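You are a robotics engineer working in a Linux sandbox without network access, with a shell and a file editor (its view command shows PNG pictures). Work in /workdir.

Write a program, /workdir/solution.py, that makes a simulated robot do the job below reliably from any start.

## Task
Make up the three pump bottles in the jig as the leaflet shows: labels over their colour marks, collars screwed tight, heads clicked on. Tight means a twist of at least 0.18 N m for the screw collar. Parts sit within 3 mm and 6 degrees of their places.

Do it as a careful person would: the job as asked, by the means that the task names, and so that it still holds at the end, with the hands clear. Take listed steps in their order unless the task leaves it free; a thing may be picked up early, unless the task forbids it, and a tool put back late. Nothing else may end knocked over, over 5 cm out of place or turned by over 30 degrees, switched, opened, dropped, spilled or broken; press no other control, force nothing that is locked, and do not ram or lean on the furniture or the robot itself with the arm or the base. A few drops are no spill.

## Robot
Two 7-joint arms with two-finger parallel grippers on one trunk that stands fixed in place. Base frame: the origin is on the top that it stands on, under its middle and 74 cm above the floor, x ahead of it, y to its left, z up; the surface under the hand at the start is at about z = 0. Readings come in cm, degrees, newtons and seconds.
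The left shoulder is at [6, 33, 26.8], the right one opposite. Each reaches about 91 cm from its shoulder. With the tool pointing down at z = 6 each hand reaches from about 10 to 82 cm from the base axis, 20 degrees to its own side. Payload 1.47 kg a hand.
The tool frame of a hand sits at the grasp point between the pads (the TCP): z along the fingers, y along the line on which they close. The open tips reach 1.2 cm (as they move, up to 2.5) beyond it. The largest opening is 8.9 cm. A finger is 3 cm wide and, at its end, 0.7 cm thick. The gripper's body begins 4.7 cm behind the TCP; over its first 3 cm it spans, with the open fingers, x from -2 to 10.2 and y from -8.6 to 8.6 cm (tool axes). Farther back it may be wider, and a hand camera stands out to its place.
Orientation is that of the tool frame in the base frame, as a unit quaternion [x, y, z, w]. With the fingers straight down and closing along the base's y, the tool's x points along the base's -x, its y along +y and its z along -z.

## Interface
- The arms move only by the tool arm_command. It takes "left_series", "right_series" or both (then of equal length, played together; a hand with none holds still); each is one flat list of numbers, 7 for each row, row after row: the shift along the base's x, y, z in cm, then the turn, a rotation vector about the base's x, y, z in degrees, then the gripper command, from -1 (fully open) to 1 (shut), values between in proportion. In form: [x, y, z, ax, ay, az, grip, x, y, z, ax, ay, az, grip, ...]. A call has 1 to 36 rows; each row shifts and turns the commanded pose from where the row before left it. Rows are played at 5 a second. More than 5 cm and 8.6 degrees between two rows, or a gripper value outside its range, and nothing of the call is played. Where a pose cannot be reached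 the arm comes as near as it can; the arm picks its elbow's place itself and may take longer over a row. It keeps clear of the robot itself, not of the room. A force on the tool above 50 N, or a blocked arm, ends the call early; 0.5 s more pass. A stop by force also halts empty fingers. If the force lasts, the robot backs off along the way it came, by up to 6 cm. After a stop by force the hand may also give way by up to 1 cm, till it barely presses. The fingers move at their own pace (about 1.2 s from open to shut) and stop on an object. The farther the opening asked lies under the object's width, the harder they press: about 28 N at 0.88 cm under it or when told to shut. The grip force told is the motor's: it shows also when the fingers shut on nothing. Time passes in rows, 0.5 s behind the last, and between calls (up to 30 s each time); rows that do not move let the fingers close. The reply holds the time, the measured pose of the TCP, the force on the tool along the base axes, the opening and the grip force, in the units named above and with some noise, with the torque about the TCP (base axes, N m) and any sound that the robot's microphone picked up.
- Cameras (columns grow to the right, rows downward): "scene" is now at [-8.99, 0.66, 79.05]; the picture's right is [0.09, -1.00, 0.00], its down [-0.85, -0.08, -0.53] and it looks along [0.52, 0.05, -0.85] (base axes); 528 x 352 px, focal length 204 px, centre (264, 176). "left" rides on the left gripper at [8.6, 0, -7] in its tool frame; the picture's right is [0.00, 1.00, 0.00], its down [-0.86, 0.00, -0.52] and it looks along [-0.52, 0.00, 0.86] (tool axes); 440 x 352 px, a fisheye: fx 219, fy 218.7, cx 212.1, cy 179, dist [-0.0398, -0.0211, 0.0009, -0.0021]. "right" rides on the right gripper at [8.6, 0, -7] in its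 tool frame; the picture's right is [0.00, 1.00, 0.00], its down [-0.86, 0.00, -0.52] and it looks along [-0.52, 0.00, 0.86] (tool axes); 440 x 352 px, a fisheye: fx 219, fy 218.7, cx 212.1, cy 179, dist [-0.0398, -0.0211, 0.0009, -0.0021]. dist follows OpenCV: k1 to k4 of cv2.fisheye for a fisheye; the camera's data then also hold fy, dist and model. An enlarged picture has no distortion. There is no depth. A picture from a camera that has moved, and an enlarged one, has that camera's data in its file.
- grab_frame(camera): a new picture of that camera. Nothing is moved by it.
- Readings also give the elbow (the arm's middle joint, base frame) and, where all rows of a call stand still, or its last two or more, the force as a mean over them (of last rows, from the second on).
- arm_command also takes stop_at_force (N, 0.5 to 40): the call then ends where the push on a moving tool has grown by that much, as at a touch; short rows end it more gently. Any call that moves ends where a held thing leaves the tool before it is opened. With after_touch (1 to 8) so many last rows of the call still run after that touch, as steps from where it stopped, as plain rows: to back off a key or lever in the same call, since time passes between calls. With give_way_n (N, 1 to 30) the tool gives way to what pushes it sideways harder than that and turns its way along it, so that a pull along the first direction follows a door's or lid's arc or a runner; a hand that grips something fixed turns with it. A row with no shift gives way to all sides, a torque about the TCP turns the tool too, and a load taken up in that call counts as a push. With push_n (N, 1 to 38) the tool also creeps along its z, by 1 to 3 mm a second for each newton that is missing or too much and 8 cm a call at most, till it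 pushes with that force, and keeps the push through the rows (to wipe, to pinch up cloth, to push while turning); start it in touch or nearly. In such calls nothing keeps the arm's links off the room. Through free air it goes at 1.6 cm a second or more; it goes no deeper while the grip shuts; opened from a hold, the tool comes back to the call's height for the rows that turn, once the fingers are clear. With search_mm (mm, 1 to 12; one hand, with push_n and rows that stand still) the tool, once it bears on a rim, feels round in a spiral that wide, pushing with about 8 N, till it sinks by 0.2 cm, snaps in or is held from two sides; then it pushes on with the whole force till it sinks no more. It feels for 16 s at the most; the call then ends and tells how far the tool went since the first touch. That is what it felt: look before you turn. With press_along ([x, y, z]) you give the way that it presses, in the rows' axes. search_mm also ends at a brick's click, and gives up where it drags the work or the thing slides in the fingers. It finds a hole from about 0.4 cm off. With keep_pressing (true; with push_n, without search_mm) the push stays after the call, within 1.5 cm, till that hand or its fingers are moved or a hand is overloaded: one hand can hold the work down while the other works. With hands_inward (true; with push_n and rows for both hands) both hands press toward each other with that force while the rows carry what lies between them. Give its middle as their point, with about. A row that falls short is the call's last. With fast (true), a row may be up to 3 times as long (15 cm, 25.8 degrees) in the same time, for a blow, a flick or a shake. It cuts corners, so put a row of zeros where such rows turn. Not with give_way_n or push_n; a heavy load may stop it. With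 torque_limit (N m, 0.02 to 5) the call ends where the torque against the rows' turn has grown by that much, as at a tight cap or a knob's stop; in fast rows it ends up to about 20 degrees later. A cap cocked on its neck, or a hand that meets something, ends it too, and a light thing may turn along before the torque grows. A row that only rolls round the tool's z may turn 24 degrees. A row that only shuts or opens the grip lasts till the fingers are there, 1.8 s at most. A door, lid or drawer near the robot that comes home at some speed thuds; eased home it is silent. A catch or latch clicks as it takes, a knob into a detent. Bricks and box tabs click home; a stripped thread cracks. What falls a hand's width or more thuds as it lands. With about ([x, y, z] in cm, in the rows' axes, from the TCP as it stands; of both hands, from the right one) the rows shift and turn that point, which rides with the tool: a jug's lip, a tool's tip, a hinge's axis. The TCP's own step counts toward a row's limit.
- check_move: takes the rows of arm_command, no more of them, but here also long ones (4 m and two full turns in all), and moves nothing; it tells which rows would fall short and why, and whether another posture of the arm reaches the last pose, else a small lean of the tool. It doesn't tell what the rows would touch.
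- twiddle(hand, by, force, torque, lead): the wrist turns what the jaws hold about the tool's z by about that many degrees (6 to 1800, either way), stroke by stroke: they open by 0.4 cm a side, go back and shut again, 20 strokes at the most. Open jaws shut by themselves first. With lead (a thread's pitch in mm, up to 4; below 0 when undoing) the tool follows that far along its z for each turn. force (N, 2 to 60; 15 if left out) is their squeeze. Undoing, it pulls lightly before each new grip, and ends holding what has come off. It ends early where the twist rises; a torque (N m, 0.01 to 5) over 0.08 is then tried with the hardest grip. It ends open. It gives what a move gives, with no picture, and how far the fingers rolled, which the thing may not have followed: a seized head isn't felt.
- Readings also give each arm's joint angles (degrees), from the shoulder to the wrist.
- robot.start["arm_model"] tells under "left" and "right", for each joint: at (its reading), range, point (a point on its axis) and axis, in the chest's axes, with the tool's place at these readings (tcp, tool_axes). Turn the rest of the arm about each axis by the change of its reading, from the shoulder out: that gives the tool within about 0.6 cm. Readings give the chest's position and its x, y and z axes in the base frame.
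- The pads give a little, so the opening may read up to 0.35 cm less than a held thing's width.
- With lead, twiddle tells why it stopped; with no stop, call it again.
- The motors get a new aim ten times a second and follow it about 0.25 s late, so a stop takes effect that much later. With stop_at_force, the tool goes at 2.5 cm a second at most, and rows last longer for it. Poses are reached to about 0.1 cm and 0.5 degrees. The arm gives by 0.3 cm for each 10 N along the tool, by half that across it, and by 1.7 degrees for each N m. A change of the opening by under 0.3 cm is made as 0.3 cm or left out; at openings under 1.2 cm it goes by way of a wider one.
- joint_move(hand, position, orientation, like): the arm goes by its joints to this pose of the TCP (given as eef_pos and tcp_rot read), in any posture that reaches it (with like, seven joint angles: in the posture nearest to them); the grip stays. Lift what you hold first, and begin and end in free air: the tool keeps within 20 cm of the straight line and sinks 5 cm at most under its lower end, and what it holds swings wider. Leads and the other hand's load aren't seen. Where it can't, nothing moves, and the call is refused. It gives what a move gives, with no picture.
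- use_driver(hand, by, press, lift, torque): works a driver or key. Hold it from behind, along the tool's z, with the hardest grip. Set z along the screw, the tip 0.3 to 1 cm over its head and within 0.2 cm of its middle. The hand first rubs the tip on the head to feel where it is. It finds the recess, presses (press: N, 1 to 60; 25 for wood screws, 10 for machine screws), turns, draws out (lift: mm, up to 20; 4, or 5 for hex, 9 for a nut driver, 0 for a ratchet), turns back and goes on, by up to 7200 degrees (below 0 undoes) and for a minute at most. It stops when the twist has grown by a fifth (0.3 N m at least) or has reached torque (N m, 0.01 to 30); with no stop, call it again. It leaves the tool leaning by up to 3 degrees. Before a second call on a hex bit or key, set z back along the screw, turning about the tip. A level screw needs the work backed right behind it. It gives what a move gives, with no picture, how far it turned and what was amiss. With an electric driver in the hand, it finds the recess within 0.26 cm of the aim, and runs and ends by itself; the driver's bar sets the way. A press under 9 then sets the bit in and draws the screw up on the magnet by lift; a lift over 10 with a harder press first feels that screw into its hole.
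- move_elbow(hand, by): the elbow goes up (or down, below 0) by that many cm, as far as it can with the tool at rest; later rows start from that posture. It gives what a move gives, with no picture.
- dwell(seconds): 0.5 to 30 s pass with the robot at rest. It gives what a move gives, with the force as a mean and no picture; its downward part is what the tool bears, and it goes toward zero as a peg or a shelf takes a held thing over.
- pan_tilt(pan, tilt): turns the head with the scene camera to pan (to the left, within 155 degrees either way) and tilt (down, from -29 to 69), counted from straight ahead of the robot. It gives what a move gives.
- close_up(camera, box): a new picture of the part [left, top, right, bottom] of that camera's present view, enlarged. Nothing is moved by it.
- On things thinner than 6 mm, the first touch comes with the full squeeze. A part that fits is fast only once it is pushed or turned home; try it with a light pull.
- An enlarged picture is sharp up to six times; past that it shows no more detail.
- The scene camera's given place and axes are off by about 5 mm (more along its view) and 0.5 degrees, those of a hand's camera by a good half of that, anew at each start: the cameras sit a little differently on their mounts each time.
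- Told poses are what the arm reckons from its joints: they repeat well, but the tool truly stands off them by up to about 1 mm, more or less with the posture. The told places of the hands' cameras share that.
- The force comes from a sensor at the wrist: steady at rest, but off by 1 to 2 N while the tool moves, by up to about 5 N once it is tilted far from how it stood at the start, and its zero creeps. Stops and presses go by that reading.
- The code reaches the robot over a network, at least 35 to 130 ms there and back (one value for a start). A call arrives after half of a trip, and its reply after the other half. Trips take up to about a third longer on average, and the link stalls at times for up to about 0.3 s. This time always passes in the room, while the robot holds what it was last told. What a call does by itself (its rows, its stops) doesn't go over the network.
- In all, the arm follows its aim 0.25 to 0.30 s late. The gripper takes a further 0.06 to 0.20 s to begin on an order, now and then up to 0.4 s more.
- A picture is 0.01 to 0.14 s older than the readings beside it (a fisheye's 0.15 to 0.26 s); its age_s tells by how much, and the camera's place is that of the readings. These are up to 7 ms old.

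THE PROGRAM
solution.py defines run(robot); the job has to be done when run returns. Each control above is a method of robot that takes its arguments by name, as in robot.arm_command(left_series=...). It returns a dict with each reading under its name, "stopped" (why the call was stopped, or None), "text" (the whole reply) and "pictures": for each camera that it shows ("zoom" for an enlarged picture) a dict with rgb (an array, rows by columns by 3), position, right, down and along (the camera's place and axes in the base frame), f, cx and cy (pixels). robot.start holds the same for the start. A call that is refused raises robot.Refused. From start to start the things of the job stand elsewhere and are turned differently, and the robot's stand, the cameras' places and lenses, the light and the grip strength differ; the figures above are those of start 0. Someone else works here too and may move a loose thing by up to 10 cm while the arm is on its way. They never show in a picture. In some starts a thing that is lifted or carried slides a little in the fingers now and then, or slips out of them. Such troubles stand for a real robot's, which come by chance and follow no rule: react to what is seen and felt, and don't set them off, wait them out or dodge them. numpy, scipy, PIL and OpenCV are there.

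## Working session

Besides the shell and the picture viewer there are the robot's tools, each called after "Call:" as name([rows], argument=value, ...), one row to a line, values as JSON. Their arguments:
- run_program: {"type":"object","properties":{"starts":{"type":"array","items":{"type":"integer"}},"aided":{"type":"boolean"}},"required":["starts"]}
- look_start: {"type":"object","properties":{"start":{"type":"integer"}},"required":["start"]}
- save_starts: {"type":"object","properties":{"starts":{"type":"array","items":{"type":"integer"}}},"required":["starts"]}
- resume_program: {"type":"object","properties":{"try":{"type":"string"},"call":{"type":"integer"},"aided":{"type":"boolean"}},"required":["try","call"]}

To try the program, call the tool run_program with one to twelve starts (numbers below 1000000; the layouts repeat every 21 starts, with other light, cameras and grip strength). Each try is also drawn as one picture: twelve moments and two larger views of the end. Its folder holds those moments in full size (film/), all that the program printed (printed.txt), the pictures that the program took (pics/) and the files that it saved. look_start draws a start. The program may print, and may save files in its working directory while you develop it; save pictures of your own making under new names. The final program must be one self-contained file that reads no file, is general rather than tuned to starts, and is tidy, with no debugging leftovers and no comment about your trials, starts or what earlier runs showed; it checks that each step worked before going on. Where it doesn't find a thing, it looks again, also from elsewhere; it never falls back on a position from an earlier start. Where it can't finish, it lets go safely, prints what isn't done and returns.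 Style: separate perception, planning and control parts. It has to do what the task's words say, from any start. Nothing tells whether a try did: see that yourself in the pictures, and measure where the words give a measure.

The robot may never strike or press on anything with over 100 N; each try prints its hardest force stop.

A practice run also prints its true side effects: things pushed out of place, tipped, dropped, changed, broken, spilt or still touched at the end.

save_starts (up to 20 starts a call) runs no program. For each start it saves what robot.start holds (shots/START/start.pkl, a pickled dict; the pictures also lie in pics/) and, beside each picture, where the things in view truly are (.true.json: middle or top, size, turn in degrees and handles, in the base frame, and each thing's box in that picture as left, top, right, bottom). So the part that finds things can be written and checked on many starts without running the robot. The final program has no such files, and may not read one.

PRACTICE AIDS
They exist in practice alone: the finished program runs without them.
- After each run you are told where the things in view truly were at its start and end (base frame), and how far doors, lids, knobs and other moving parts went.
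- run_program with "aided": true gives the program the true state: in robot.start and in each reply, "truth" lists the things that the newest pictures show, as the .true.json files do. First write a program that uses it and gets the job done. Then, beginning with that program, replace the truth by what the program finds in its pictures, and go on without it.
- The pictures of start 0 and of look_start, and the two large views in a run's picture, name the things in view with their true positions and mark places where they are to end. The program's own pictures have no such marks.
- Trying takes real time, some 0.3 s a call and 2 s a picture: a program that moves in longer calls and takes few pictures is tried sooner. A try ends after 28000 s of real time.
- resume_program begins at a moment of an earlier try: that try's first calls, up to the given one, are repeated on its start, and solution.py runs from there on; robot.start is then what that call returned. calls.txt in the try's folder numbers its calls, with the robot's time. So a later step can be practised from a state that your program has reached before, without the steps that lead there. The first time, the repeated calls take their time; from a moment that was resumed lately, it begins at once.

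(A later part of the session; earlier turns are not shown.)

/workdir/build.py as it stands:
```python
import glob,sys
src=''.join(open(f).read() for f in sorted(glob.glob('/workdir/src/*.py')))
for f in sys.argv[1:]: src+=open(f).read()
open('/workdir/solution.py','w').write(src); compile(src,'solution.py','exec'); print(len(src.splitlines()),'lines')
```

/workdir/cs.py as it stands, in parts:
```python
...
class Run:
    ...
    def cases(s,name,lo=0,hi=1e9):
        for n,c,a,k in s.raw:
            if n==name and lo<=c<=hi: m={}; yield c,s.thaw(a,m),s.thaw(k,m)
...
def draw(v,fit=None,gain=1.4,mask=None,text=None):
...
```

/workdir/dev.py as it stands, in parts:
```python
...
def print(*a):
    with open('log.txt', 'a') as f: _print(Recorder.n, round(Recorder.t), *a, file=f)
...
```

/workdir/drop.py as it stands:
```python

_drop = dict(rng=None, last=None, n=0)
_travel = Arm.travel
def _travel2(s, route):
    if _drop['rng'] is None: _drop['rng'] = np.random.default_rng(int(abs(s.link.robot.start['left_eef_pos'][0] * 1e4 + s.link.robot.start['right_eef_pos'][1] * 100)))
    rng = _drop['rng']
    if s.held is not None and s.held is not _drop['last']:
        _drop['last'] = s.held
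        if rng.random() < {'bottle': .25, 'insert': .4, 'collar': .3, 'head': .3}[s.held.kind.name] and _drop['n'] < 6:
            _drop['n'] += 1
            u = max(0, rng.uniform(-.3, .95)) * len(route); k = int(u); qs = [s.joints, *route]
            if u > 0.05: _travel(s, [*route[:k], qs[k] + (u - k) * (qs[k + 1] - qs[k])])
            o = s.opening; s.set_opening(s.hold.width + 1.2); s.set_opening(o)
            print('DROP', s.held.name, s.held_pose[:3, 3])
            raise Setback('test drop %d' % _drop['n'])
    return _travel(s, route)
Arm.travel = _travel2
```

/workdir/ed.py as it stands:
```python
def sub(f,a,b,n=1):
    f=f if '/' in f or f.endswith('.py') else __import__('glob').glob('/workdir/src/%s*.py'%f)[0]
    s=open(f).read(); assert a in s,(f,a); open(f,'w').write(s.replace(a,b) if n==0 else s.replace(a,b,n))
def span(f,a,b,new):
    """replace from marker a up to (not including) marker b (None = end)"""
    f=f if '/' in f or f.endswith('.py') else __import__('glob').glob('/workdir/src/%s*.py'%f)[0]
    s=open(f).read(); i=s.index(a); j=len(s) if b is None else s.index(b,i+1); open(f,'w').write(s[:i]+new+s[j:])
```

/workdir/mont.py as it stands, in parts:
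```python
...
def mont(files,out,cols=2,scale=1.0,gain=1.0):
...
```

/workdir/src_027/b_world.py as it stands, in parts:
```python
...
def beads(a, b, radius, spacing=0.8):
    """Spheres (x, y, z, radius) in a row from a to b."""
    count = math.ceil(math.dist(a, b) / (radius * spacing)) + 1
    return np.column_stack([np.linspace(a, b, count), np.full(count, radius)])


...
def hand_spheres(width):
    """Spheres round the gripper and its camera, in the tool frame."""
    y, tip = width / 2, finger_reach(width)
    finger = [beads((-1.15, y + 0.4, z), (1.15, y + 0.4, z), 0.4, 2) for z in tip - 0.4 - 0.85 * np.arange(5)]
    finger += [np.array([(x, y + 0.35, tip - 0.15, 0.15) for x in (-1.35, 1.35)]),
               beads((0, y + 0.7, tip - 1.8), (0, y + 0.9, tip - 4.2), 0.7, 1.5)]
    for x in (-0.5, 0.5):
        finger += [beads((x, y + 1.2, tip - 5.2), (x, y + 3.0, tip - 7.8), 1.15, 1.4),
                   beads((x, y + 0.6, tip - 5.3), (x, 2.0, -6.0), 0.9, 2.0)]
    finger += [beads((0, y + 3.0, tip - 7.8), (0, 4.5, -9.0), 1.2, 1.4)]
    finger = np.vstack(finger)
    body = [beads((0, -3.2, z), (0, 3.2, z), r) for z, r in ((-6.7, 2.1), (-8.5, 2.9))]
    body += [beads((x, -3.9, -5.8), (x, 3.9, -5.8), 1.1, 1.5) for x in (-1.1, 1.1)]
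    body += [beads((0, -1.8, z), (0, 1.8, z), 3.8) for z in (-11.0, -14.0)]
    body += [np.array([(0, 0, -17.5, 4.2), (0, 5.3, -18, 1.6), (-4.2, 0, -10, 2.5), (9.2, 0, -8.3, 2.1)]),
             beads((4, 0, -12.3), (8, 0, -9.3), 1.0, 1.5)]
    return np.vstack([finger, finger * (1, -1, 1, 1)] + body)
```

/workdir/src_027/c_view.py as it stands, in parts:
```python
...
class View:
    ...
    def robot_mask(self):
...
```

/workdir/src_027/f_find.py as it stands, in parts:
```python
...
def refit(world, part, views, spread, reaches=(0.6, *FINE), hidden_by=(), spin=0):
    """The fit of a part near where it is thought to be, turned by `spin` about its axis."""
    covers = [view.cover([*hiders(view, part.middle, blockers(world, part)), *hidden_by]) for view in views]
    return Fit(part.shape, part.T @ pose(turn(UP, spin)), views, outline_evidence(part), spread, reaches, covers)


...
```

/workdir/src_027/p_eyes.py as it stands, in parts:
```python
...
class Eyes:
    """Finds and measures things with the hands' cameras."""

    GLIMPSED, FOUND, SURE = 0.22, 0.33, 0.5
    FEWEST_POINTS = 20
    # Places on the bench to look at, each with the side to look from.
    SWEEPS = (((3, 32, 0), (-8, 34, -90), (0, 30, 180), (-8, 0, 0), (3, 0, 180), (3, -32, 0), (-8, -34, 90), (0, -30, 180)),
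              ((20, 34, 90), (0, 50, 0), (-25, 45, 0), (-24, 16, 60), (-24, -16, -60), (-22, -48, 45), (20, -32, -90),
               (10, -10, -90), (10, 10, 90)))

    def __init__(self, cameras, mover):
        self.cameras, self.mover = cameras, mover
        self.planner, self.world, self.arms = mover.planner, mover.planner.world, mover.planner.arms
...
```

View /workdir/v/a.png

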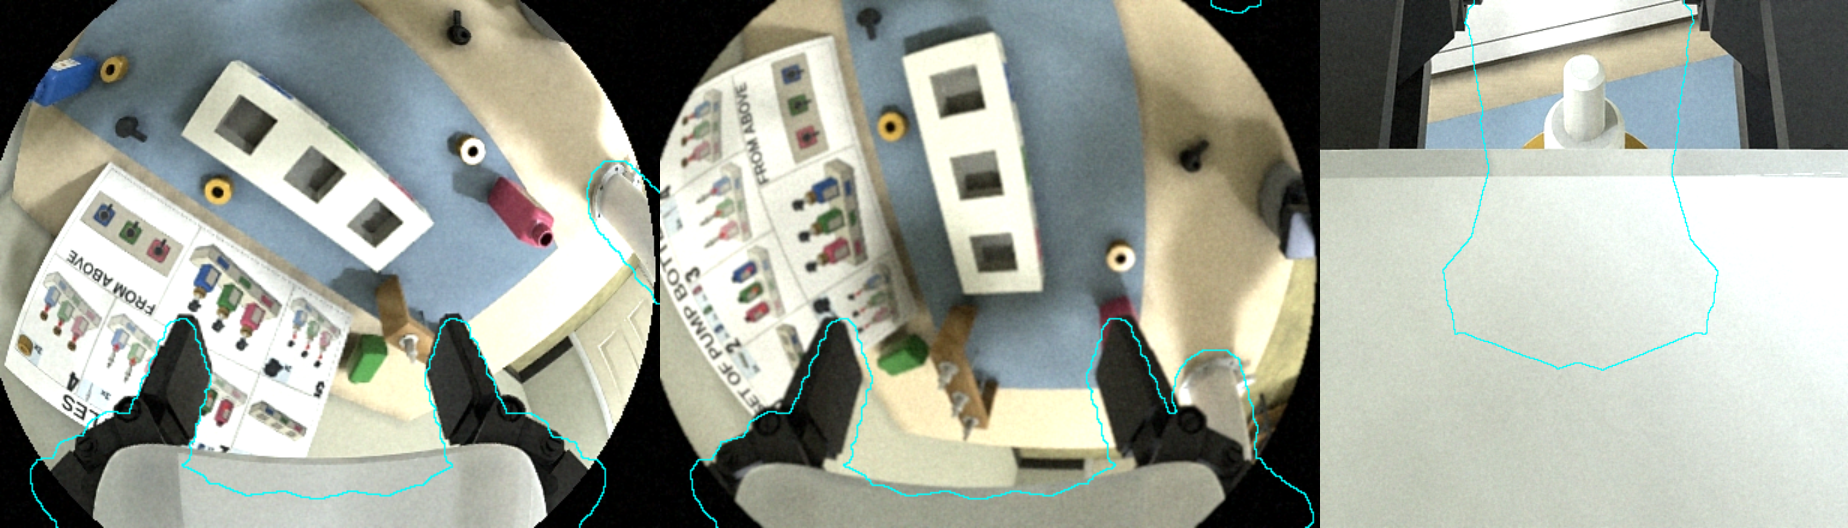

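```bash
cd /workdir && python3 - <<'E'
from ed import *
sub('b_',"body += [beads((x, -3.9, -5.8), (x, 3.9, -5.8), 1.1, 1.5) for x in (-1.1, 1.1)]","body += [beads((x, -4.2, -5.35), (x, 4.2, -5.35), 0.8, 1.4) for x in (-1.4, 1.4)]")
E
python3 build.py dev.py; python3 - <<'E'
from cs import *
ims=[]
for run in ('027_start82','027_start88','027_start91'):
    R=Run(run)
    for c,a,k in R.cases('candidates'):
        views=a[2]; break
    for name in ('left','right'):
        v=[v for v in views if v.camera.name==name][-1]; print(run,name,v.camera.correction[:3,3]); ims.append(draw(v,mask=v.robot_mask(),gain=1.8))
    if run=='027_start82':
        for n in (673,741):
            for c,a,k in R.cases('refit',n,n):
                fit=refit(*a,**k); print(c,fit.score,fit.count)
mont(ims,'v/a.png',3)
E
```

```text
2769 lines
027_start82 left [-0.05  0.22 -0.65]
027_start82 right [-0.01  0.21  0.53]
673 0.26015688972121004 22
741 0.3316760134367368 18
027_start88 left [-0.38 -0.23  0.46]
027_start88 right [-0.15  0.04  0.19]
027_start91 left [ 0.14 -0.2  -0.47]
027_start91 right [-0.05 -0.01 -0.07]
```

View /workdir/v/a.png

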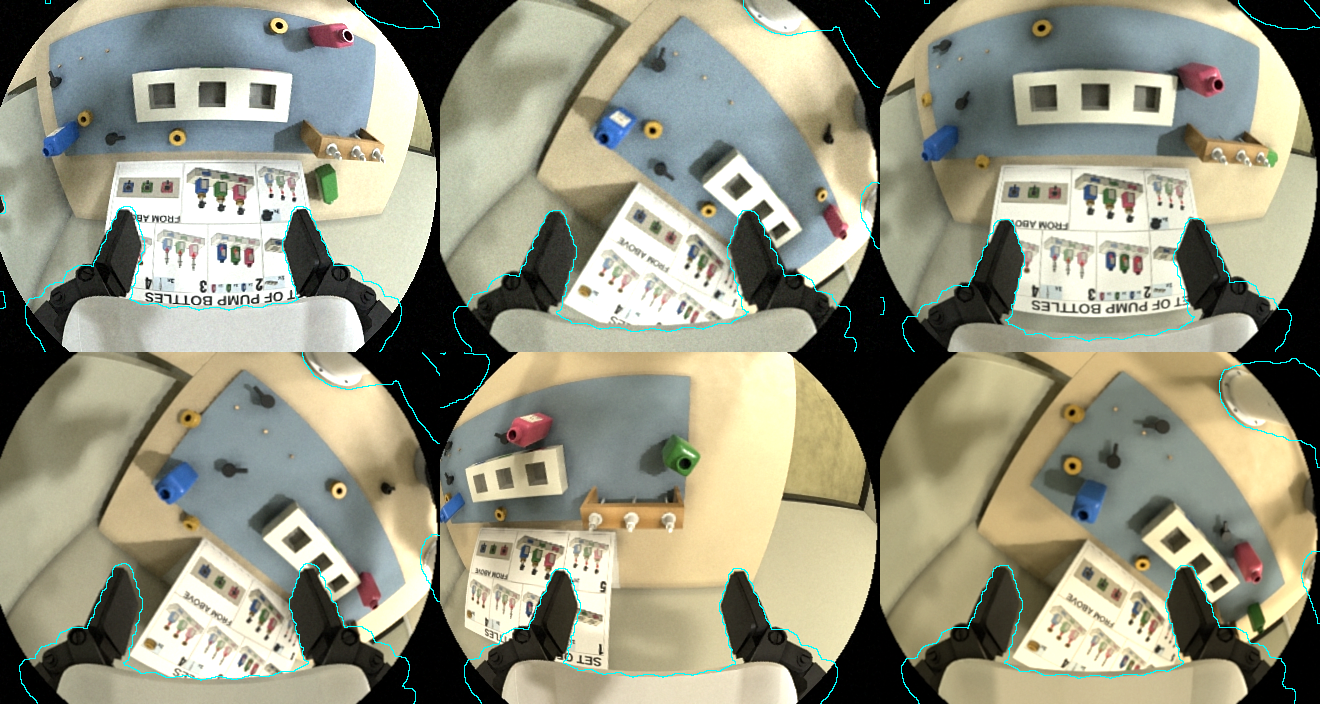

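```bash
cd /workdir && python3 - <<'E'
from ed import *
sub('p_','FEWEST_POINTS = 20','FEWEST_POINTS = 30')
E
python3 build.py dev.py drop.py && python3 -c "import solution"
```

```text
2786 lines
```

Call:
run_program(starts=[63,64,68,70,73,76,80,81,94,95,96,97], aided=true)

```text
start 63: the program ran to its end; ended at 2302 s after 1529 calls; force stops 0; side effects: none; picture: runs/028_start63/film.png
truly, at the start (base frame, cm): pink refill bottle middle [30.7, 2.8, 6.3], turned 91.0 degrees; pump insert middle [46.0, 37.5, 7.7], turned -90.0 degrees; green refill bottle middle [39.2, 36.2, 6.3], turned 52.0 degrees; pump insert middle [46.0, 31.5, 7.7], turned -90.0 degrees; blue refill bottle middle [42.9, -20.0, 6.3], turned 77.0 degrees; pump insert middle [46.0, 25.5, 7.7], turned -90.0 degrees; screw collar middle [35.3, -15.2, 1.8], turned 165.0 degrees; pump head middle [25.7, 11.5, 2.2], turned 42.0 degrees; screw collar middle [25.4, -13.8, 1.8], turned -81.0 degrees; pump head middle [22.2, -1.6, 2.2], turned -37.0 degrees; screw collar middle [43.7, -33.1, 1.6], turned 171.0 degrees; pump head middle [34.2, -31.1, 2.2], turned -35.0 degrees; bottle jig middle [39.0, 4.5, 3.1], turned -90.0 degrees; pump kit board middle [37.0, 4.5, 5.2], turned -90.0 degrees; pump bottle leaflet middle [63.6, 5.2, 13.3], turned -90.0 degrees
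truly, at the end (base frame, cm): pink refill bottle middle [39.0, 13.0, 7.7], turned -90.0 degrees; pump insert middle [39.1, -4.0, 10.5], turned 35.0 degrees; green refill bottle middle [39.0, 4.5, 7.7], turned -90.0 degrees; pump insert middle [39.1, 13.0, 10.5], turned -162.0 degrees; blue refill bottle middle [39.0, -4.0, 7.7], turned -91.0 degrees; pump insert middle [39.0, 4.5, 10.5], turned -118.0 degrees; screw collar middle [39.0, -4.0, 12.7], turned -23.0 degrees; pump head middle [38.0, 13.0, 16.7], turned -92.0 degrees; screw collar middle [39.0, 13.0, 12.7], turned 127.0 degrees; pump head middle [38.0, -4.0, 16.7], turned -91.0 degrees; screw collar middle [39.0, 4.5, 12.7], turned 40.0 degrees; pump head middle [37.9, 4.5, 16.9], turned -90.0 degrees; bottle jig middle [39.0, 4.5, 3.1], turned -90.0 degrees; pump kit board middle [37.0, 4.5, 5.2], turned -90.0 degrees; pump bottle leaflet middle [63.6, 5.2, 13.3], turned -90.0 degrees

start 64: the program ran to its end; ended at 1750 s after 1253 calls; force stops 0; side effects: none; picture: runs/028_start64/film.png
truly, at the start (base frame, cm): pink refill bottle middle [26.8, 7.2, 6.3], turned -46.0 degrees; pump insert middle [46.0, 17.5, 7.7], turned -90.0 degrees; green refill bottle middle [24.8, -2.3, 6.3], turned 141.0 degrees; pump insert middle [46.0, 11.5, 7.7], turned -90.0 degrees; blue refill bottle middle [42.6, -35.5, 6.3], turned 158.0 degrees; pump insert middle [46.0, 5.5, 7.7], turned -90.0 degrees; screw collar middle [21.5, -37.3, 1.6], turned 151.0 degrees; pump head middle [20.7, -54.0, 1.3], turned -154.0 degrees; screw collar middle [46.2, -49.2, 1.8], turned -42.0 degrees; pump head middle [32.8, -39.0, 2.2], turned 117.0 degrees; screw collar middle [36.1, -53.6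, 1.4], turned 162.0 degrees; pump head middle [49.5, -29.9, 2.2], turned 70.0 degrees; pump bottle leaflet middle [64.6, -12.7, 13.3], turned -90.0 degrees; bottle jig middle [39.0, -15.5, 3.1], turned -90.0 degrees; pump kit board middle [37.0, -15.5, 5.2], turned -90.0 degrees
truly, at the end (base frame, cm): pink refill bottle middle [38.9, -7.1, 7.7], turned -90.0 degrees; pump insert middle [36.6, -11.9, 10.2], turned -137.0 degrees; green refill bottle middle [39.0, -15.6, 7.7], turned -90.0 degrees; pump insert middle [39.1, -15.6, 10.5], turned -123.0 degrees; blue refill bottle middle [39.0, -24.0, 7.7], turned -90.0 degrees; pump insert middle [39.1, -23.9, 10.5], turned 175.0 degrees; screw collar middle [21.5, -37.3, 1.6], turned 151.0 degrees; pump head middle [20.7, -54.0, 1.3], turned -154.0 degrees; screw collar middle [46.2, -49.2, 1.8], turned -42.0 degrees; pump head middle [32.8, -39.0, 2.2], turned 117.0 degrees; screw collar middle [36.1, -53.6, 1.4], turned 162.0 degrees; pump head middle [49.5, -29.9, 2.2], turned 70.0 degrees; bottle jig middle [39.0, -15.5, 3.1], turned -90.0 degrees; pump kit board middle [37.0, -15.5, 5.2], turned -90.0 degrees

start 68: the program ran to its end; ended at 2177 s after 1384 calls; force stops 0; side effects: none; picture: runs/028_start68/film.png
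truly, at the start (base frame, cm): pink refill bottle middle [22.0, -9.7, 6.3], turned -7.0 degrees; pump insert middle [41.0, 12.5, 7.7], turned -90.0 degrees; green refill bottle middle [43.7, 24.1, 2.2], turned 24.0 degrees; pump insert middle [41.0, 6.5, 7.7], turned -90.0 degrees; blue refill bottle middle [45.0, -39.5, 6.3], turned -50.0 degrees; pump insert middle [41.0, 0.5, 7.7], turned -90.0 degrees; screw collar middle [43.3, -18.3, 1.8], turned 172.0 degrees; pump head middle [46.1, -24.6, 2.2], turned 166.0 degrees; screw collar middle [38.5, -39.5, 1.8], turned -10.0 degrees; pump head middle [39.0, -52.0, 2.2], turned 7.0 degrees; screw collar middle [16.0, -41.5, 1.5], turned -143.0 degrees; pump head middle [18.6, -56.1, 2.2], turned 55.0 degrees; bottle jig middle [34.0, -20.5, 3.1], turned -90.0 degrees; pump kit board middle [32.0, -20.5, 5.2], turned -90.0 degrees; pump bottle leaflet middle [59.5, -21.5, 13.3], turned -89.0 degrees
truly, at the end (base frame, cm): pink refill bottle middle [34.0, -12.0, 7.7], turned -90.0 degrees; pump insert middle [34.0, -12.0, 10.5], turned 74.0 degrees; green refill bottle middle [34.0, -20.5, 7.7], turned -90.0 degrees; pump insert middle [34.0, -29.0, 10.5], turned 150.0 degrees; blue refill bottle middle [34.1, -29.0, 7.7], turned -90.0 degrees; pump insert middle [34.0, -20.4, 10.5], turned -111.0 degrees; screw collar middle [34.0, -12.0, 12.7], turned -10.0 degrees; pump head middle [32.9, -12.0, 16.8], turned -90.0 degrees; screw collar middle [34.0, -20.5, 12.7], turned -167.0 degrees; pump head middle [33.0, -20.4, 16.7], turned -90.0 degrees; screw collar middle [34.1, -29.0, 12.7], turned -32.0 degrees; pump head middle [33.0, -29.0, 16.7], turned -91.0 degrees; bottle jig middle [34.0, -20.5, 3.1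], turned -90.0 degrees; pump kit board middle [32.0, -20.5, 5.2], turned -90.0 degrees; pump bottle leaflet middle [59.5, -21.5, 13.3], turned -89.0 degrees

start 70: the program ran to its end; ended at 3049 s after 2037 calls; force stops 0; side effects: none; picture: runs/028_start70/film.png
truly, at the start (base frame, cm): pink refill bottle middle [29.9, -6.8, 6.3], turned -121.0 degrees; pump insert middle [46.0, 17.5, 7.7], turned -90.0 degrees; green refill bottle middle [36.4, 19.3, 6.3], turned 151.0 degrees; pump insert middle [46.0, 11.5, 7.7], turned -90.0 degrees; blue refill bottle middle [44.0, -41.3, 6.3], turned 21.0 degrees; pump insert middle [46.0, 5.5, 7.7], turned -90.0 degrees; screw collar middle [42.1, -47.6, 1.8], turned -2.0 degrees; pump head middle [35.6, -43.1, 2.2], turned -58.0 degrees; screw collar middle [34.3, -53.6, 1.4], turned 168.0 degrees; pump head middle [30.2, -16.2, 2.2], turned -30.0 degrees; screw collar middle [49.0, -22.8, 1.8], turned 149.0 degrees; pump head middle [26.6, -41.4, 2.2], turned 43.0 degrees; pump bottle leaflet middle [64.1, -14.5, 13.3], turned -92.0 degrees; bottle jig middle [39.0, -15.5, 3.1], turned -90.0 degrees; pump kit board middle [37.0, -15.5, 5.2], turned -90.0 degrees
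truly, at the end (base frame, cm): pink refill bottle middle [39.0, -7.0, 7.7], turned -89.0 degrees; pump insert middle [39.0, -7.0, 10.5], turned -85.0 degrees; green refill bottle middle [39.0, -15.5, 7.7], turned -90.0 degrees; pump insert middle [39.1, -15.6, 10.5], turned -126.0 degrees; blue refill bottle middle [39.1, -24.0, 7.7], turned -90.0 degrees; pump insert middle [39.1, -24.0, 10.5], turned -119.0 degrees; screw collar middle [39.0, -7.0, 12.7], turned -134.0 degrees; pump head middle [35.6, -43.0, 2.2], turned -58.0 degrees; screw collar middle [39.0, -15.5, 12.7], turned 13.0 degrees; pump head middle [38.0, -15.5, 16.7], turned -91.0 degrees; screw collar middle [39.1, -24.0, 12.7], turned -56.0 degrees; pump head middle [37.6, -31.2, 2.2], turned -37.0 degrees; bottle jig middle [39.0, -15.5, 3.1], turned -90.0 degrees; pump kit board middle [37.0, -15.5, 5.2], turned -90.0 degrees

start 73: the program ran to its end; ended at 2502 s after 1629 calls; force stops 0; side effects: none; picture: runs/028_start73/film.png
truly, at the start (base frame, cm): pink refill bottle middle [24.6, 33.3, 6.3], turned 64.0 degrees; pump insert middle [46.0, 37.5, 7.7], turned -90.0 degrees; green refill bottle middle [40.0, 33.2, 6.3], turned 95.0 degrees; pump insert middle [46.0, 31.5, 7.7], turned -90.0 degrees; blue refill bottle middle [49.4, -23.7, 6.3], turned 154.0 degrees; pump insert middle [46.0, 25.5, 7.7], turned -90.0 degrees; screw collar middle [20.9, 9.6, 1.4], turned 72.0 degrees; pump head middle [37.1, -14.7, 2.2], turned 125.0 degrees; screw collar middle [43.6, -14.3, 1.8], turned 62.0 degrees; pump head middle [24.1, -11.7, 2.2], turned -12.0 degrees; screw collar middle [21.3, -1.8, 1.6], turned 109.0 degrees; pump head middle [39.2,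 -33.1, 1.3], turned 168.0 degrees; bottle jig middle [39.0, 4.5, 3.1], turned -90.0 degrees; pump bottle leaflet middle [64.1, 2.6, 13.3], turned -88.0 degrees; pump kit board middle [37.0, 4.5, 5.2], turned -90.0 degrees
truly, at the end (base frame, cm): pink refill bottle middle [39.0, 13.0, 7.7], turned -90.0 degrees; pump insert middle [39.0, 13.0, 10.5], turned -123.0 degrees; green refill bottle middle [39.0, 4.5, 7.7], turned -90.0 degrees; pump insert middle [39.0, 4.5, 10.5], turned -120.0 degrees; blue refill bottle middle [39.0, -4.0, 7.7], turned -90.0 degrees; pump insert middle [39.0, -4.0, 10.5], turned -31.0 degrees; screw collar middle [39.0, -4.0, 12.7], turned 177.0 degrees; pump head middle [37.9, 4.5, 16.7], turned -91.0 degrees; screw collar middle [39.0, 4.5, 12.7], turned 150.0 degrees; pump head middle [38.0, -4.0, 16.8], turned -90.0 degrees; screw collar middle [39.0, 13.0, 12.7], turned -5.0 degrees; pump head middle [38.0, 13.0, 16.8], turned -92.0 degrees; bottle jig middle [39.0, 4.5, 3.1], turned -90.0 degrees; pump kit board middle [37.0, 4.5, 5.2], turned -90.0 degrees

start 76: the program ran to its end; ended at 2715 s after 1804 calls; force stops 0; side effects: none; picture: runs/028_start76/film.png
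truly, at the start (base frame, cm): pink refill bottle middle [59.2, 23.4, 2.2], turned -120.0 degrees; pump insert middle [46.0, 27.5, 7.7], turned -90.0 degrees; green refill bottle middle [23.6, 23.6, 6.3], turned -37.0 degrees; pump insert middle [46.0, 21.5, 7.7], turned -90.0 degrees; blue refill bottle middle [49.9, -10.6, 6.3], turned -32.0 degrees; pump insert middle [46.0, 15.5, 7.7], turned -90.0 degrees; screw collar middle [49.1, 1.9, 1.8], turned -30.0 degrees; pump head middle [32.9, -47.2, 1.3], turned 160.0 degrees; screw collar middle [49.1, -17.7, 1.8], turned -14.0 degrees; pump head middle [45.0, -35.0, 2.2], turned -148.0 degrees; screw collar middle [25.8, -5.5, 1.8], turned -2.0 degrees; pump head middle [26.2, -34.9, 2.2], turned -103.0 degrees; bottle jig middle [39.0, -5.5, 3.1], turned -90.0 degrees; pump kit board middle [37.0, -5.5, 5.2], turned -90.0 degrees; pump bottle leaflet middle [64.0, -5.5, 13.3], turned -90.0 degrees
truly, at the end (base frame, cm): pink refill bottle middle [39.0, 3.0, 7.7], turned -90.0 degrees; pump insert middle [39.0, 3.0, 10.5], turned -117.0 degrees; green refill bottle middle [39.0, -5.5, 7.7], turned -91.0 degrees; pump insert middle [39.0, -14.0, 10.5], turned -34.0 degrees; blue refill bottle middle [39.0, -14.0, 7.7], turned -90.0 degrees; pump insert middle [39.0, -5.5, 10.5], turned -115.0 degrees; screw collar middle [39.0, -14.0, 12.7], turned 114.0 degrees; pump head middle [37.9, -14.0, 16.8], turned -90.0 degrees; screw collar middle [39.0, 3.0, 12.7], turned 173.0 degrees; pump head middle [38.0, 3.0, 16.7], turned -93.0 degrees; screw collar middle [39.0, -5.5, 12.7], turned 162.0 degrees; pump head middle [38.0, -5.4, 16.7], turned -92.0 degrees

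start 80: the program ran to its end; ended at 1616 s after 1128 calls; force stops 0; side effects: none; picture: runs/028_start80/film.png
truly, at the start (base frame, cm): pink refill bottle middle [25.2, 6.2, 6.3], turned 177.0 degrees; pump insert middle [46.0, 27.5, 7.7], turned -90.0 degrees; green refill bottle middle [23.7, 23.3, 6.3], turned 89.0 degrees; pump insert middle [46.0, 21.5, 7.7], turned -90.0 degrees; blue refill bottle middle [29.4, -12.9, 6.3], turned 50.0 degrees; pump insert middle [46.0, 15.5, 7.7], turned -90.0 degrees; screw collar middle [48.5, -34.6, 1.8], turned -27.0 degrees; pump head middle [49.6, -7.9, 2.2], turned -106.0 degrees; screw collar middle [24.1, -39.4, 1.8], turned 177.0 degrees; pump head middle [46.8, -14.5, 2.2], turned -179.0 degrees; screw collar middle [42.6, -34.4, 1.8], turned -155.0 degrees; pump head middle [44.6, -25.3, 2.2], turned 19.0 degrees; bottle jig middle [39.0, -5.5, 3.1], turned -90.0 degrees; pump kit board middle [37.0, -5.5, 5.2], turned -90.0 degrees; pump bottle leaflet middle [64.1, -6.4, 13.3], turned -88.0 degrees
truly, at the end (base frame, cm): pink refill bottle middle [39.0, 2.9, 7.7], turned -90.0 degrees; pump insert middle [39.0, 2.9, 10.5], turned -132.0 degrees; green refill bottle middle [39.1, -5.6, 7.7], turned -90.0 degrees; pump insert middle [39.1, -5.5, 10.5], turned -130.0 degrees; blue refill bottle middle [39.0, -14.0, 7.7], turned -91.0 degrees; pump insert middle [40.7, -11.6, 11.5], turned -117.0 degrees; screw collar middle [48.5, -34.6, 1.8], turned -27.0 degrees; pump head middle [49.6, -7.9, 2.2], turned -106.0 degrees; screw collar middle [24.1, -39.4, 1.8], turned 177.0 degrees; pump head middle [46.8, -14.5, 2.2], turned -179.0 degrees; screw collar middle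 [42.6, -34.4, 1.8], turned -155.0 degrees; pump head middle [44.6, -25.3, 2.2], turned 19.0 degrees

start 81: the program ran to its end; ended at 2781 s after 1937 calls; force stops 0; side effects: none; picture: runs/028_start81/film.png
truly, at the start (base frame, cm): pink refill bottle middle [24.2, 3.2, 6.3], turned -56.0 degrees; pump insert middle [46.0, 37.5, 7.7], turned -90.0 degrees; green refill bottle middle [37.7, 38.8, 6.3], turned 74.0 degrees; pump insert middle [46.0, 31.5, 7.7], turned -90.0 degrees; blue refill bottle middle [43.8, -24.0, 6.3], turned 104.0 degrees; pump insert middle [46.0, 25.5, 7.7], turned -90.0 degrees; screw collar middle [50.8, 15.3, 1.8], turned 100.0 degrees; pump head middle [29.7, -20.8, 2.2], turned -4.0 degrees; screw collar middle [35.0, -30.9, 1.8], turned 113.0 degrees; pump head middle [46.5, -33.6, 1.0], turned 23.0 degrees; screw collar middle [29.5, -11.1, 1.8], turned 106.0 degrees; pump head middle [50.0, -10.7, 2.2], turned 32.0 degrees; bottle jig middle [39.0, 4.5, 3.1], turned -90.0 degrees; pump bottle leaflet middle [64.4, 1.1, 13.3], turned -89.0 degrees; pump kit board middle [37.0, 4.5, 5.2], turned -90.0 degrees
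truly, at the end (base frame, cm): pink refill bottle middle [39.1, 13.0, 7.7], turned -90.0 degrees; pump insert middle [39.0, 12.9, 10.5], turned -121.0 degrees; green refill bottle middle [39.0, 4.5, 7.7], turned -89.0 degrees; pump insert middle [39.0, 4.5, 10.5], turned -125.0 degrees; blue refill bottle middle [39.0, -4.1, 7.7], turned -90.0 degrees; pump insert middle [39.0, -4.1, 10.5], turned -173.0 degrees; screw collar middle [39.0, -4.1, 12.7], turned -71.0 degrees; pump head middle [29.7, -20.8, 2.2], turned -4.0 degrees; screw collar middle [39.0, 12.8, 14.2], turned -22.0 degrees; pump head middle [46.5, -33.6, 1.0], turned 23.0 degrees; screw collar middle [39.0, 4.5, 12.7], turned -85.0 degrees; pump head middle [49.9, -10.7, 2.2], turned 32.0 degrees; bottle jig middle [39.0, 4.5, 3.1], turned -90.0 degrees; pump kit board middle [37.0, 4.5, 5.2], turned -90.0 degrees; pump bottle leaflet middle [64.4, 1.1, 13.3], turned -89.0 degrees

start 94: the program ran to its end; ended at 2130 s after 1396 calls; force stops 0; side effects: none; picture: runs/028_start94/film.png
truly, at the start (base frame, cm): pink refill bottle middle [24.6, 33.3, 6.3], turned 64.0 degrees; pump insert middle [46.0, 37.5, 7.7], turned -90.0 degrees; green refill bottle middle [40.0, 33.2, 6.3], turned 95.0 degrees; pump insert middle [46.0, 31.5, 7.7], turned -90.0 degrees; blue refill bottle middle [49.4, -23.7, 6.3], turned 154.0 degrees; pump insert middle [46.0, 25.5, 7.7], turned -90.0 degrees; screw collar middle [20.9, 9.6, 1.4], turned 72.0 degrees; pump head middle [37.1, -14.7, 2.2], turned 125.0 degrees; screw collar middle [43.6, -14.3, 1.8], turned 62.0 degrees; pump head middle [24.1, -11.7, 2.2], turned -12.0 degrees; screw collar middle [21.3, -1.8,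 1.6], turned 109.0 degrees; pump head middle [39.2, -33.1, 1.3], turned 168.0 degrees; bottle jig middle [39.0, 4.5, 3.1], turned -90.0 degrees; pump kit board middle [37.0, 4.5, 5.2], turned -90.0 degrees; pump bottle leaflet middle [64.1, 2.6, 13.3], turned -88.0 degrees
truly, at the end (base frame, cm): pink refill bottle middle [39.0, 13.0, 7.7], turned -90.0 degrees; pump insert middle [39.0, 13.0, 10.5], turned -127.0 degrees; green refill bottle middle [39.0, 4.4, 7.7], turned -90.0 degrees; pump insert middle [39.1, 4.4, 10.5], turned -128.0 degrees; blue refill bottle middle [39.0, -4.0, 7.7], turned -90.0 degrees; pump insert middle [39.0, -4.1, 10.5], turned -165.0 degrees; screw collar middle [39.0, 4.4, 12.7], turned -180.0 degrees; pump head middle [38.0, 4.4, 16.7], turned -91.0 degrees; screw collar middle [39.0, 13.0, 12.7], turned -98.0 degrees; pump head middle [38.0, -4.1, 16.7], turned -88.0 degrees; screw collar middle [39.0, -4.0, 12.7], turned -29.0 degrees; pump head middle [38.0, 13.0, 16.7], turned -91.0 degrees; bottle jig middle [39.0, 4.5, 3.1], turned -90.0 degrees; pump kit board middle [37.0, 4.5, 5.2], turned -90.0 degrees

start 95: the program ran to its end; ended at 2187 s after 1464 calls; force stops 0; side effects: none; picture: runs/028_start95/film.png
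truly, at the start (base frame, cm): pink refill bottle middle [40.6, 49.0, 2.2], turned -4.0 degrees; pump insert middle [46.0, 37.5, 7.7], turned -90.0 degrees; green refill bottle middle [26.8, 49.1, 2.2], turned -14.0 degrees; pump insert middle [46.0, 31.5, 7.7], turned -90.0 degrees; blue refill bottle middle [29.1, 7.2, 6.3], turned -121.0 degrees; pump insert middle [46.0, 25.5, 7.7], turned -90.0 degrees; screw collar middle [39.3, -33.5, 1.4], turned 133.0 degrees; pump head middle [49.3, 0.0, 2.2], turned -63.0 degrees; screw collar middle [38.6, -25.4, 1.8], turned -124.0 degrees; pump head middle [25.5, -2.1, 2.2], turned -84.0 degrees; screw collar middle [50.5, -6.8, 1.8], turned -94.0 degrees; pump head middle [30.6, -13.6, 2.2], turned 60.0 degrees; bottle jig middle [39.0, 4.5, 3.1], turned -90.0 degrees; pump kit board middle [37.0, 4.5, 5.2], turned -90.0 degrees; pump bottle leaflet middle [64.0, 4.5, 13.3], turned -90.0 degrees
truly, at the end (base frame, cm): pink refill bottle middle [39.0, 13.0, 7.7], turned -90.0 degrees; pump insert middle [39.1, 13.0, 10.5], turned 94.0 degrees; green refill bottle middle [39.0, 4.5, 7.7], turned -90.0 degrees; pump insert middle [39.0, -4.1, 10.5], turned 158.0 degrees; blue refill bottle middle [39.0, -4.0, 7.7], turned -91.0 degrees; pump insert middle [39.0, 4.5, 10.5], turned -120.0 degrees; screw collar middle [39.0, 13.0, 12.7], turned -105.0 degrees; pump head middle [37.9, -4.0, 16.8], turned -91.0 degrees; screw collar middle [39.0, 4.5, 12.7], turned 75.0 degrees; pump head middle [38.0, 4.6, 16.8], turned -91.0 degrees; screw collar middle [39.0, -4.0, 12.7], turned 57.0 degrees; pump head middle [38.0, 13.0, 16.7], turned -89.0 degrees; bottle jig middle [39.0, 4.5, 3.1], turned -90.0 degrees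; pump kit board middle [37.0, 4.5, 5.2], turned -90.0 degrees; pump bottle leaflet middle [64.0, 4.5, 13.3], turned -90.0 degrees

start 96: the program ran to its end; ended at 1035 s after 723 calls; force stops 0; side effects: none; picture: runs/028_start96/film.png
truly, at the start (base frame, cm): pink refill bottle middle [31.5, 31.0, 6.3], turned -117.0 degrees; pump insert middle [46.0, 27.5, 7.7], turned -90.0 degrees; green refill bottle middle [39.8, 40.4, 2.2], turned 5.0 degrees; pump insert middle [46.0, 21.5, 7.7], turned -90.0 degrees; blue refill bottle middle [40.3, -29.1, 6.3], turned 108.0 degrees; pump insert middle [46.0, 15.5, 7.7], turned -90.0 degrees; screw collar middle [22.3, -13.3, 1.8], turned 28.0 degrees; pump head middle [20.9, -25.7, 1.3], turned 171.0 degrees; screw collar middle [25.3, -5.1, 1.8], turned -107.0 degrees; pump head middle [49.1, -41.2, 2.2], turned 94.0 degrees; screw collar middle [52.8, -30.8, 1.5], turned 45.0 degrees; pump head middle [32.8, -35.4, 2.2], turned -142.0 degrees; bottle jig middle [39.0, -5.5, 3.1], turned -90.0 degrees; pump kit board middle [37.0, -5.5, 5.2], turned -90.0 degrees; pump bottle leaflet middle [63.8, -3.3, 13.3], turned -89.0 degrees
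truly, at the end (base frame, cm): pink refill bottle middle [38.9, 3.0, 7.7], turned -90.0 degrees; pump insert middle [46.0, 27.5, 7.7], turned -90.0 degrees; green refill bottle middle [37.4, 21.7, 3.1], turned 2.0 degrees; pump insert middle [46.0, 21.5, 7.7], turned -90.0 degrees; blue refill bottle middle [39.1, -14.0, 7.7], turned -90.0 degrees; pump insert middle [46.0, 15.5, 7.7], turned -90.0 degrees; screw collar middle [22.3, -13.3, 1.8], turned 28.0 degrees; pump head middle [20.9, -25.7, 1.3], turned 171.0 degrees; screw collar middle [25.3, -5.1, 1.8], turned -107.0 degrees; pump head middle [49.1, -41.1, 2.2], turned 94.0 degrees; screw collar middle [52.8, -30.8, 1.5], turned 45.0 degrees; pump head middle [32.8, -35.4, 2.2], turned -142.0 degrees

start 97: the program ran to its end; ended at 1095 s after 708 calls; force stops 0; side effects: none; picture: runs/028_start97/film.png
truly, at the start (base frame, cm): pink refill bottle middle [59.2, 23.4, 2.2], turned -120.0 degrees; pump insert middle [46.0, 27.5, 7.7], turned -90.0 degrees; green refill bottle middle [23.6, 23.6, 6.3], turned -37.0 degrees; pump insert middle [46.0, 21.5, 7.7], turned -90.0 degrees; blue refill bottle middle [49.9, -10.6, 6.3], turned -32.0 degrees; pump insert middle [46.0, 15.5, 7.7], turned -90.0 degrees; screw collar middle [49.1, 1.9, 1.8], turned -30.0 degrees; pump head middle [32.9, -47.2, 1.3], turned 160.0 degrees; screw collar middle [49.1, -17.7, 1.8], turned -14.0 degrees; pump head middle [45.0, -35.0, 2.2], turned -148.0 degrees; screw collar middle [25.8, -5.5, 1.8], turned -2.0 degrees; pump head middle [26.2, -34.9, 2.2], turned -103.0 degrees; bottle jig middle [39.0, -5.5, 3.1], turned -90.0 degrees; pump kit board middle [37.0, -5.5, 5.2],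 turned -90.0 degrees; pump bottle leaflet middle [64.0, -5.5, 13.3], turned -90.0 degrees
truly, at the end (base frame, cm): pink refill bottle middle [39.1, 3.0, 7.7], turned -90.0 degrees; pump insert middle [46.0, 27.5, 7.7], turned -90.0 degrees; green refill bottle middle [39.1, -5.6, 7.7], turned -90.0 degrees; pump insert middle [46.0, 21.5, 7.7], turned -90.0 degrees; blue refill bottle middle [42.0, 15.8, 3.1], turned -14.0 degrees; pump insert middle [46.0, 15.5, 7.7], turned -90.0 degrees; screw collar middle [49.1, 1.9, 1.8], turned -30.0 degrees; pump head middle [32.9, -47.2, 1.3], turned 160.0 degrees; screw collar middle [49.1, -17.7, 1.8], turned -14.0 degrees; pump head middle [45.0, -35.0, 2.2], turned -148.0 degrees; screw collar middle [25.8, -5.5, 1.8], turned -2.0 degrees; pump head middle [26.2, -34.9, 2.2], turned -103.0 degrees
```

```bash
cd /workdir; for s in 64 70 80 81 96 97; do r=runs/028_start$s; echo "== $r"; grep -E "DROP|Setback|Giving|Not done|All three|does not sit|REFUSED|other posture|Traceback|end real" $r/log.txt | grep -v "test drop"| cut -c1-110; done; for s in 63 68 73 76 94 95; do r=runs/028_start$s; echo "== $r $(grep -c DROP $r/log.txt) drops"; grep -E "Setback|Giving|Not done|does not sit|Traceback" $r/log.txt | grep -v "test drop"| cut -c1-100; done
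```

```text
== runs/028_start64
266 363 DROP insert [43.84 13.67 24.08]
417 581 DROP insert [46.2  -8.02 24.38]
552 781 Setback: the insert is not in its place.
612 861 DROP insert [36.82 -8.43 27.3 ]
707 998 Setback: one insert is not to be found.
799 1123 Setback: one insert is not to be found.
889 1245 Setback: one insert is not to be found.
979 1366 Setback: one insert is not to be found.
1071 1496 Setback: one insert is not to be found.
1160 1618 Setback: one insert is not to be found.
1250 1742 Setback: one insert is not to be found.
1251 1746 Giving up: one insert is not to be found.
1253 1750 Not done: the left insert, the left collar, the left head, the middle insert, the middle collar, the
1253 1750 end real 1564 cpu 174
== runs/028_start70
143 200 DROP green bottle [41.91 -2.75 16.52]
330 480 DROP pink bottle [37.95 -6.78 14.47]
391 562 DROP pink bottle [39.77 -2.98 15.58]
510 747 DROP pink bottle [32.86  7.97 15.46]
567 828 DROP pink bottle [31.94 12.52 16.15]
666 977 Setback: the right arm was stopped on its way: stopped (right hand): the held thing left the tool; the
769 1134 DROP pink bottle [24.14  8.3  15.75]
1381 2179 Setback: the right arm was stopped on its way: stopped (right hand): the held thing left the tool; t
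1474 2305 Setback: the head is no longer where it was.
1551 2409 Setback: the head is no longer where it was.
1652 2543 Setback: the head is no longer where it was.
1749 2669 Setback: the head is no longer where it was.
1847 2795 Setback: the head is no longer where it was.
1932 2908 Setback: the head is no longer where it was.
2033 3042 Setback: the head is no longer where it was.
2034 3044 Giving up: the head is no longer where it was.
2037 3049 Not done: the left head, the middle head, the right collar, the right head.
2037 3049 end real 2996 cpu 254
== runs/028_start80
316 426 DROP insert [ 40.65 -11.39  26.41]
465 645 Setback: one insert is not to be found.
571 798 Setback: one insert is not to be found.
679 956 Setback: one insert is not to be found.
803 1141 Setback: one insert is not to be found.
911 1299 Setback: one insert is not to be found.
1019 1452 Setback: one insert is not to be found.
1125 1608 Setback: one insert is not to be found.
1126 1612 Giving up: one insert is not to be found.
1128 1616 Not done: the left insert, the left collar, the left head, the middle insert, the middle collar, the
1128 1616 end real 1441 cpu 157
== runs/028_start81
386 512 DROP collar [50.77 15.32 13.73]
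529 726 DROP collar [34.91 10.49 20.2 ]
658 924 Setback: the right hand was stopped in row 9 (right hand): the held thing left the tool; the commanded
787 1199 DROP collar [ 29.54 -11.06  13.71]
911 1442 Setback: the left hand was stopped in row 8 (left hand): the held thing left the tool; the commanded 
1247 1862 Setback: the collar does not go into its place.
1278 1899 The collar does not sit right.
1278 1899 Setback: the collar is not where it was.
1390 2048 Setback: one collar is not to be found.
1481 2168 Setback: one collar is not to be found.
1572 2288 Setback: one collar is not to be found.
1662 2409 Setback: one collar is not to be found.
1753 2530 Setback: one collar is not to be found.
1844 2652 Setback: one collar is not to be found.
1935 2776 Setback: one collar is not to be found.
1936 2778 Giving up: one collar is not to be found.
1937 2781 Not done: the left collar, the left head, the middle collar, the middle head, the right collar, the 
1937 2781 end real 2907 cpu 202
== runs/028_start96
239 343 DROP green bottle [28.96 17.57 14.32]
297 426 DROP green bottle [31.24 23.65 19.87]
424 618 DROP green bottle [36.07 12.05 18.18]
492 714 DROP green bottle [35.79 15.26 15.77]
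602 862 Setback: no bottle can be grasped.
610 873 Setback: no bottle can be grasped.
634 909 Setback: the hand met something on its way to the green bottle.
689 988 Setback: no bottle can be grasped.
697 998 Setback: no bottle can be grasped.
705 1008 Setback: no bottle can be grasped.
713 1019 Setback: no bottle can be grasped.
721 1030 Setback: no bottle can be grasped.
722 1033 Giving up: no bottle can be grasped.
723 1035 Not done: the left bottle, the left insert, the left collar, the left head, the middle bottle, the mi
723 1035 end real 1066 cpu 136
== runs/028_start97
108 164 DROP pink bottle [53.89 24.44 15.79]
297 448 DROP blue bottle [ 45.84 -12.16  14.43]
397 610 DROP blue bottle [34.76 23.64 17.17]
476 727 DROP blue bottle [43.28 12.23 17.86]
607 942 DROP blue bottle [38.12  7.97 19.81]
657 1017 Setback: no bottle can be grasped.
665 1028 Setback: no bottle can be grasped.
673 1041 Setback: no bottle can be grasped.
681 1052 Setback: no bottle can be grasped.
689 1064 Setback: no bottle can be grasped.
697 1076 Setback: no bottle can be grasped.
705 1088 Setback: no bottle can be grasped.
706 1092 Giving up: no bottle can be grasped.
708 1095 Not done: the left bottle, the left insert, the left collar, the left head, the middle bottle, the mi
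708 1095 end real 1042 cpu 124
== runs/028_start63 6 drops
668 943 Setback: the insert has left the fingers.
== runs/028_start68 6 drops
== runs/028_start73 6 drops
385 548 Setback: the hand met something on its way to the insert.
432 613 Setback: the hand met something on its way to the insert.
786 1135 Setback: the left arm was stopped on its way: stopped (left hand): the held thing left the 
== runs/028_start76 6 drops
99 141 Setback: the pink bottle is not where it was.
1129 1573 Setback: the insert does not go into its place.
1145 1589 Setback: the insert does not go into its place.
== runs/028_start94 4 drops
131 239 Setback: the right hand was stopped in row 9 (right hand): the held thing left the tool; the
193 325 Setback: the right arm was stopped on its way: stopped (right hand): the held thing left the
510 752 Setback: the hand met something on its way to the pink bottle.
551 800 Setback: the hand met something on its way to the pink bottle.
== runs/028_start95 6 drops
555 759 Setback: the insert has turned in the fingers.
557 760 Setback: the insert cannot be put down as it is held.
588 808 Setback: the insert is no longer where it was.
```

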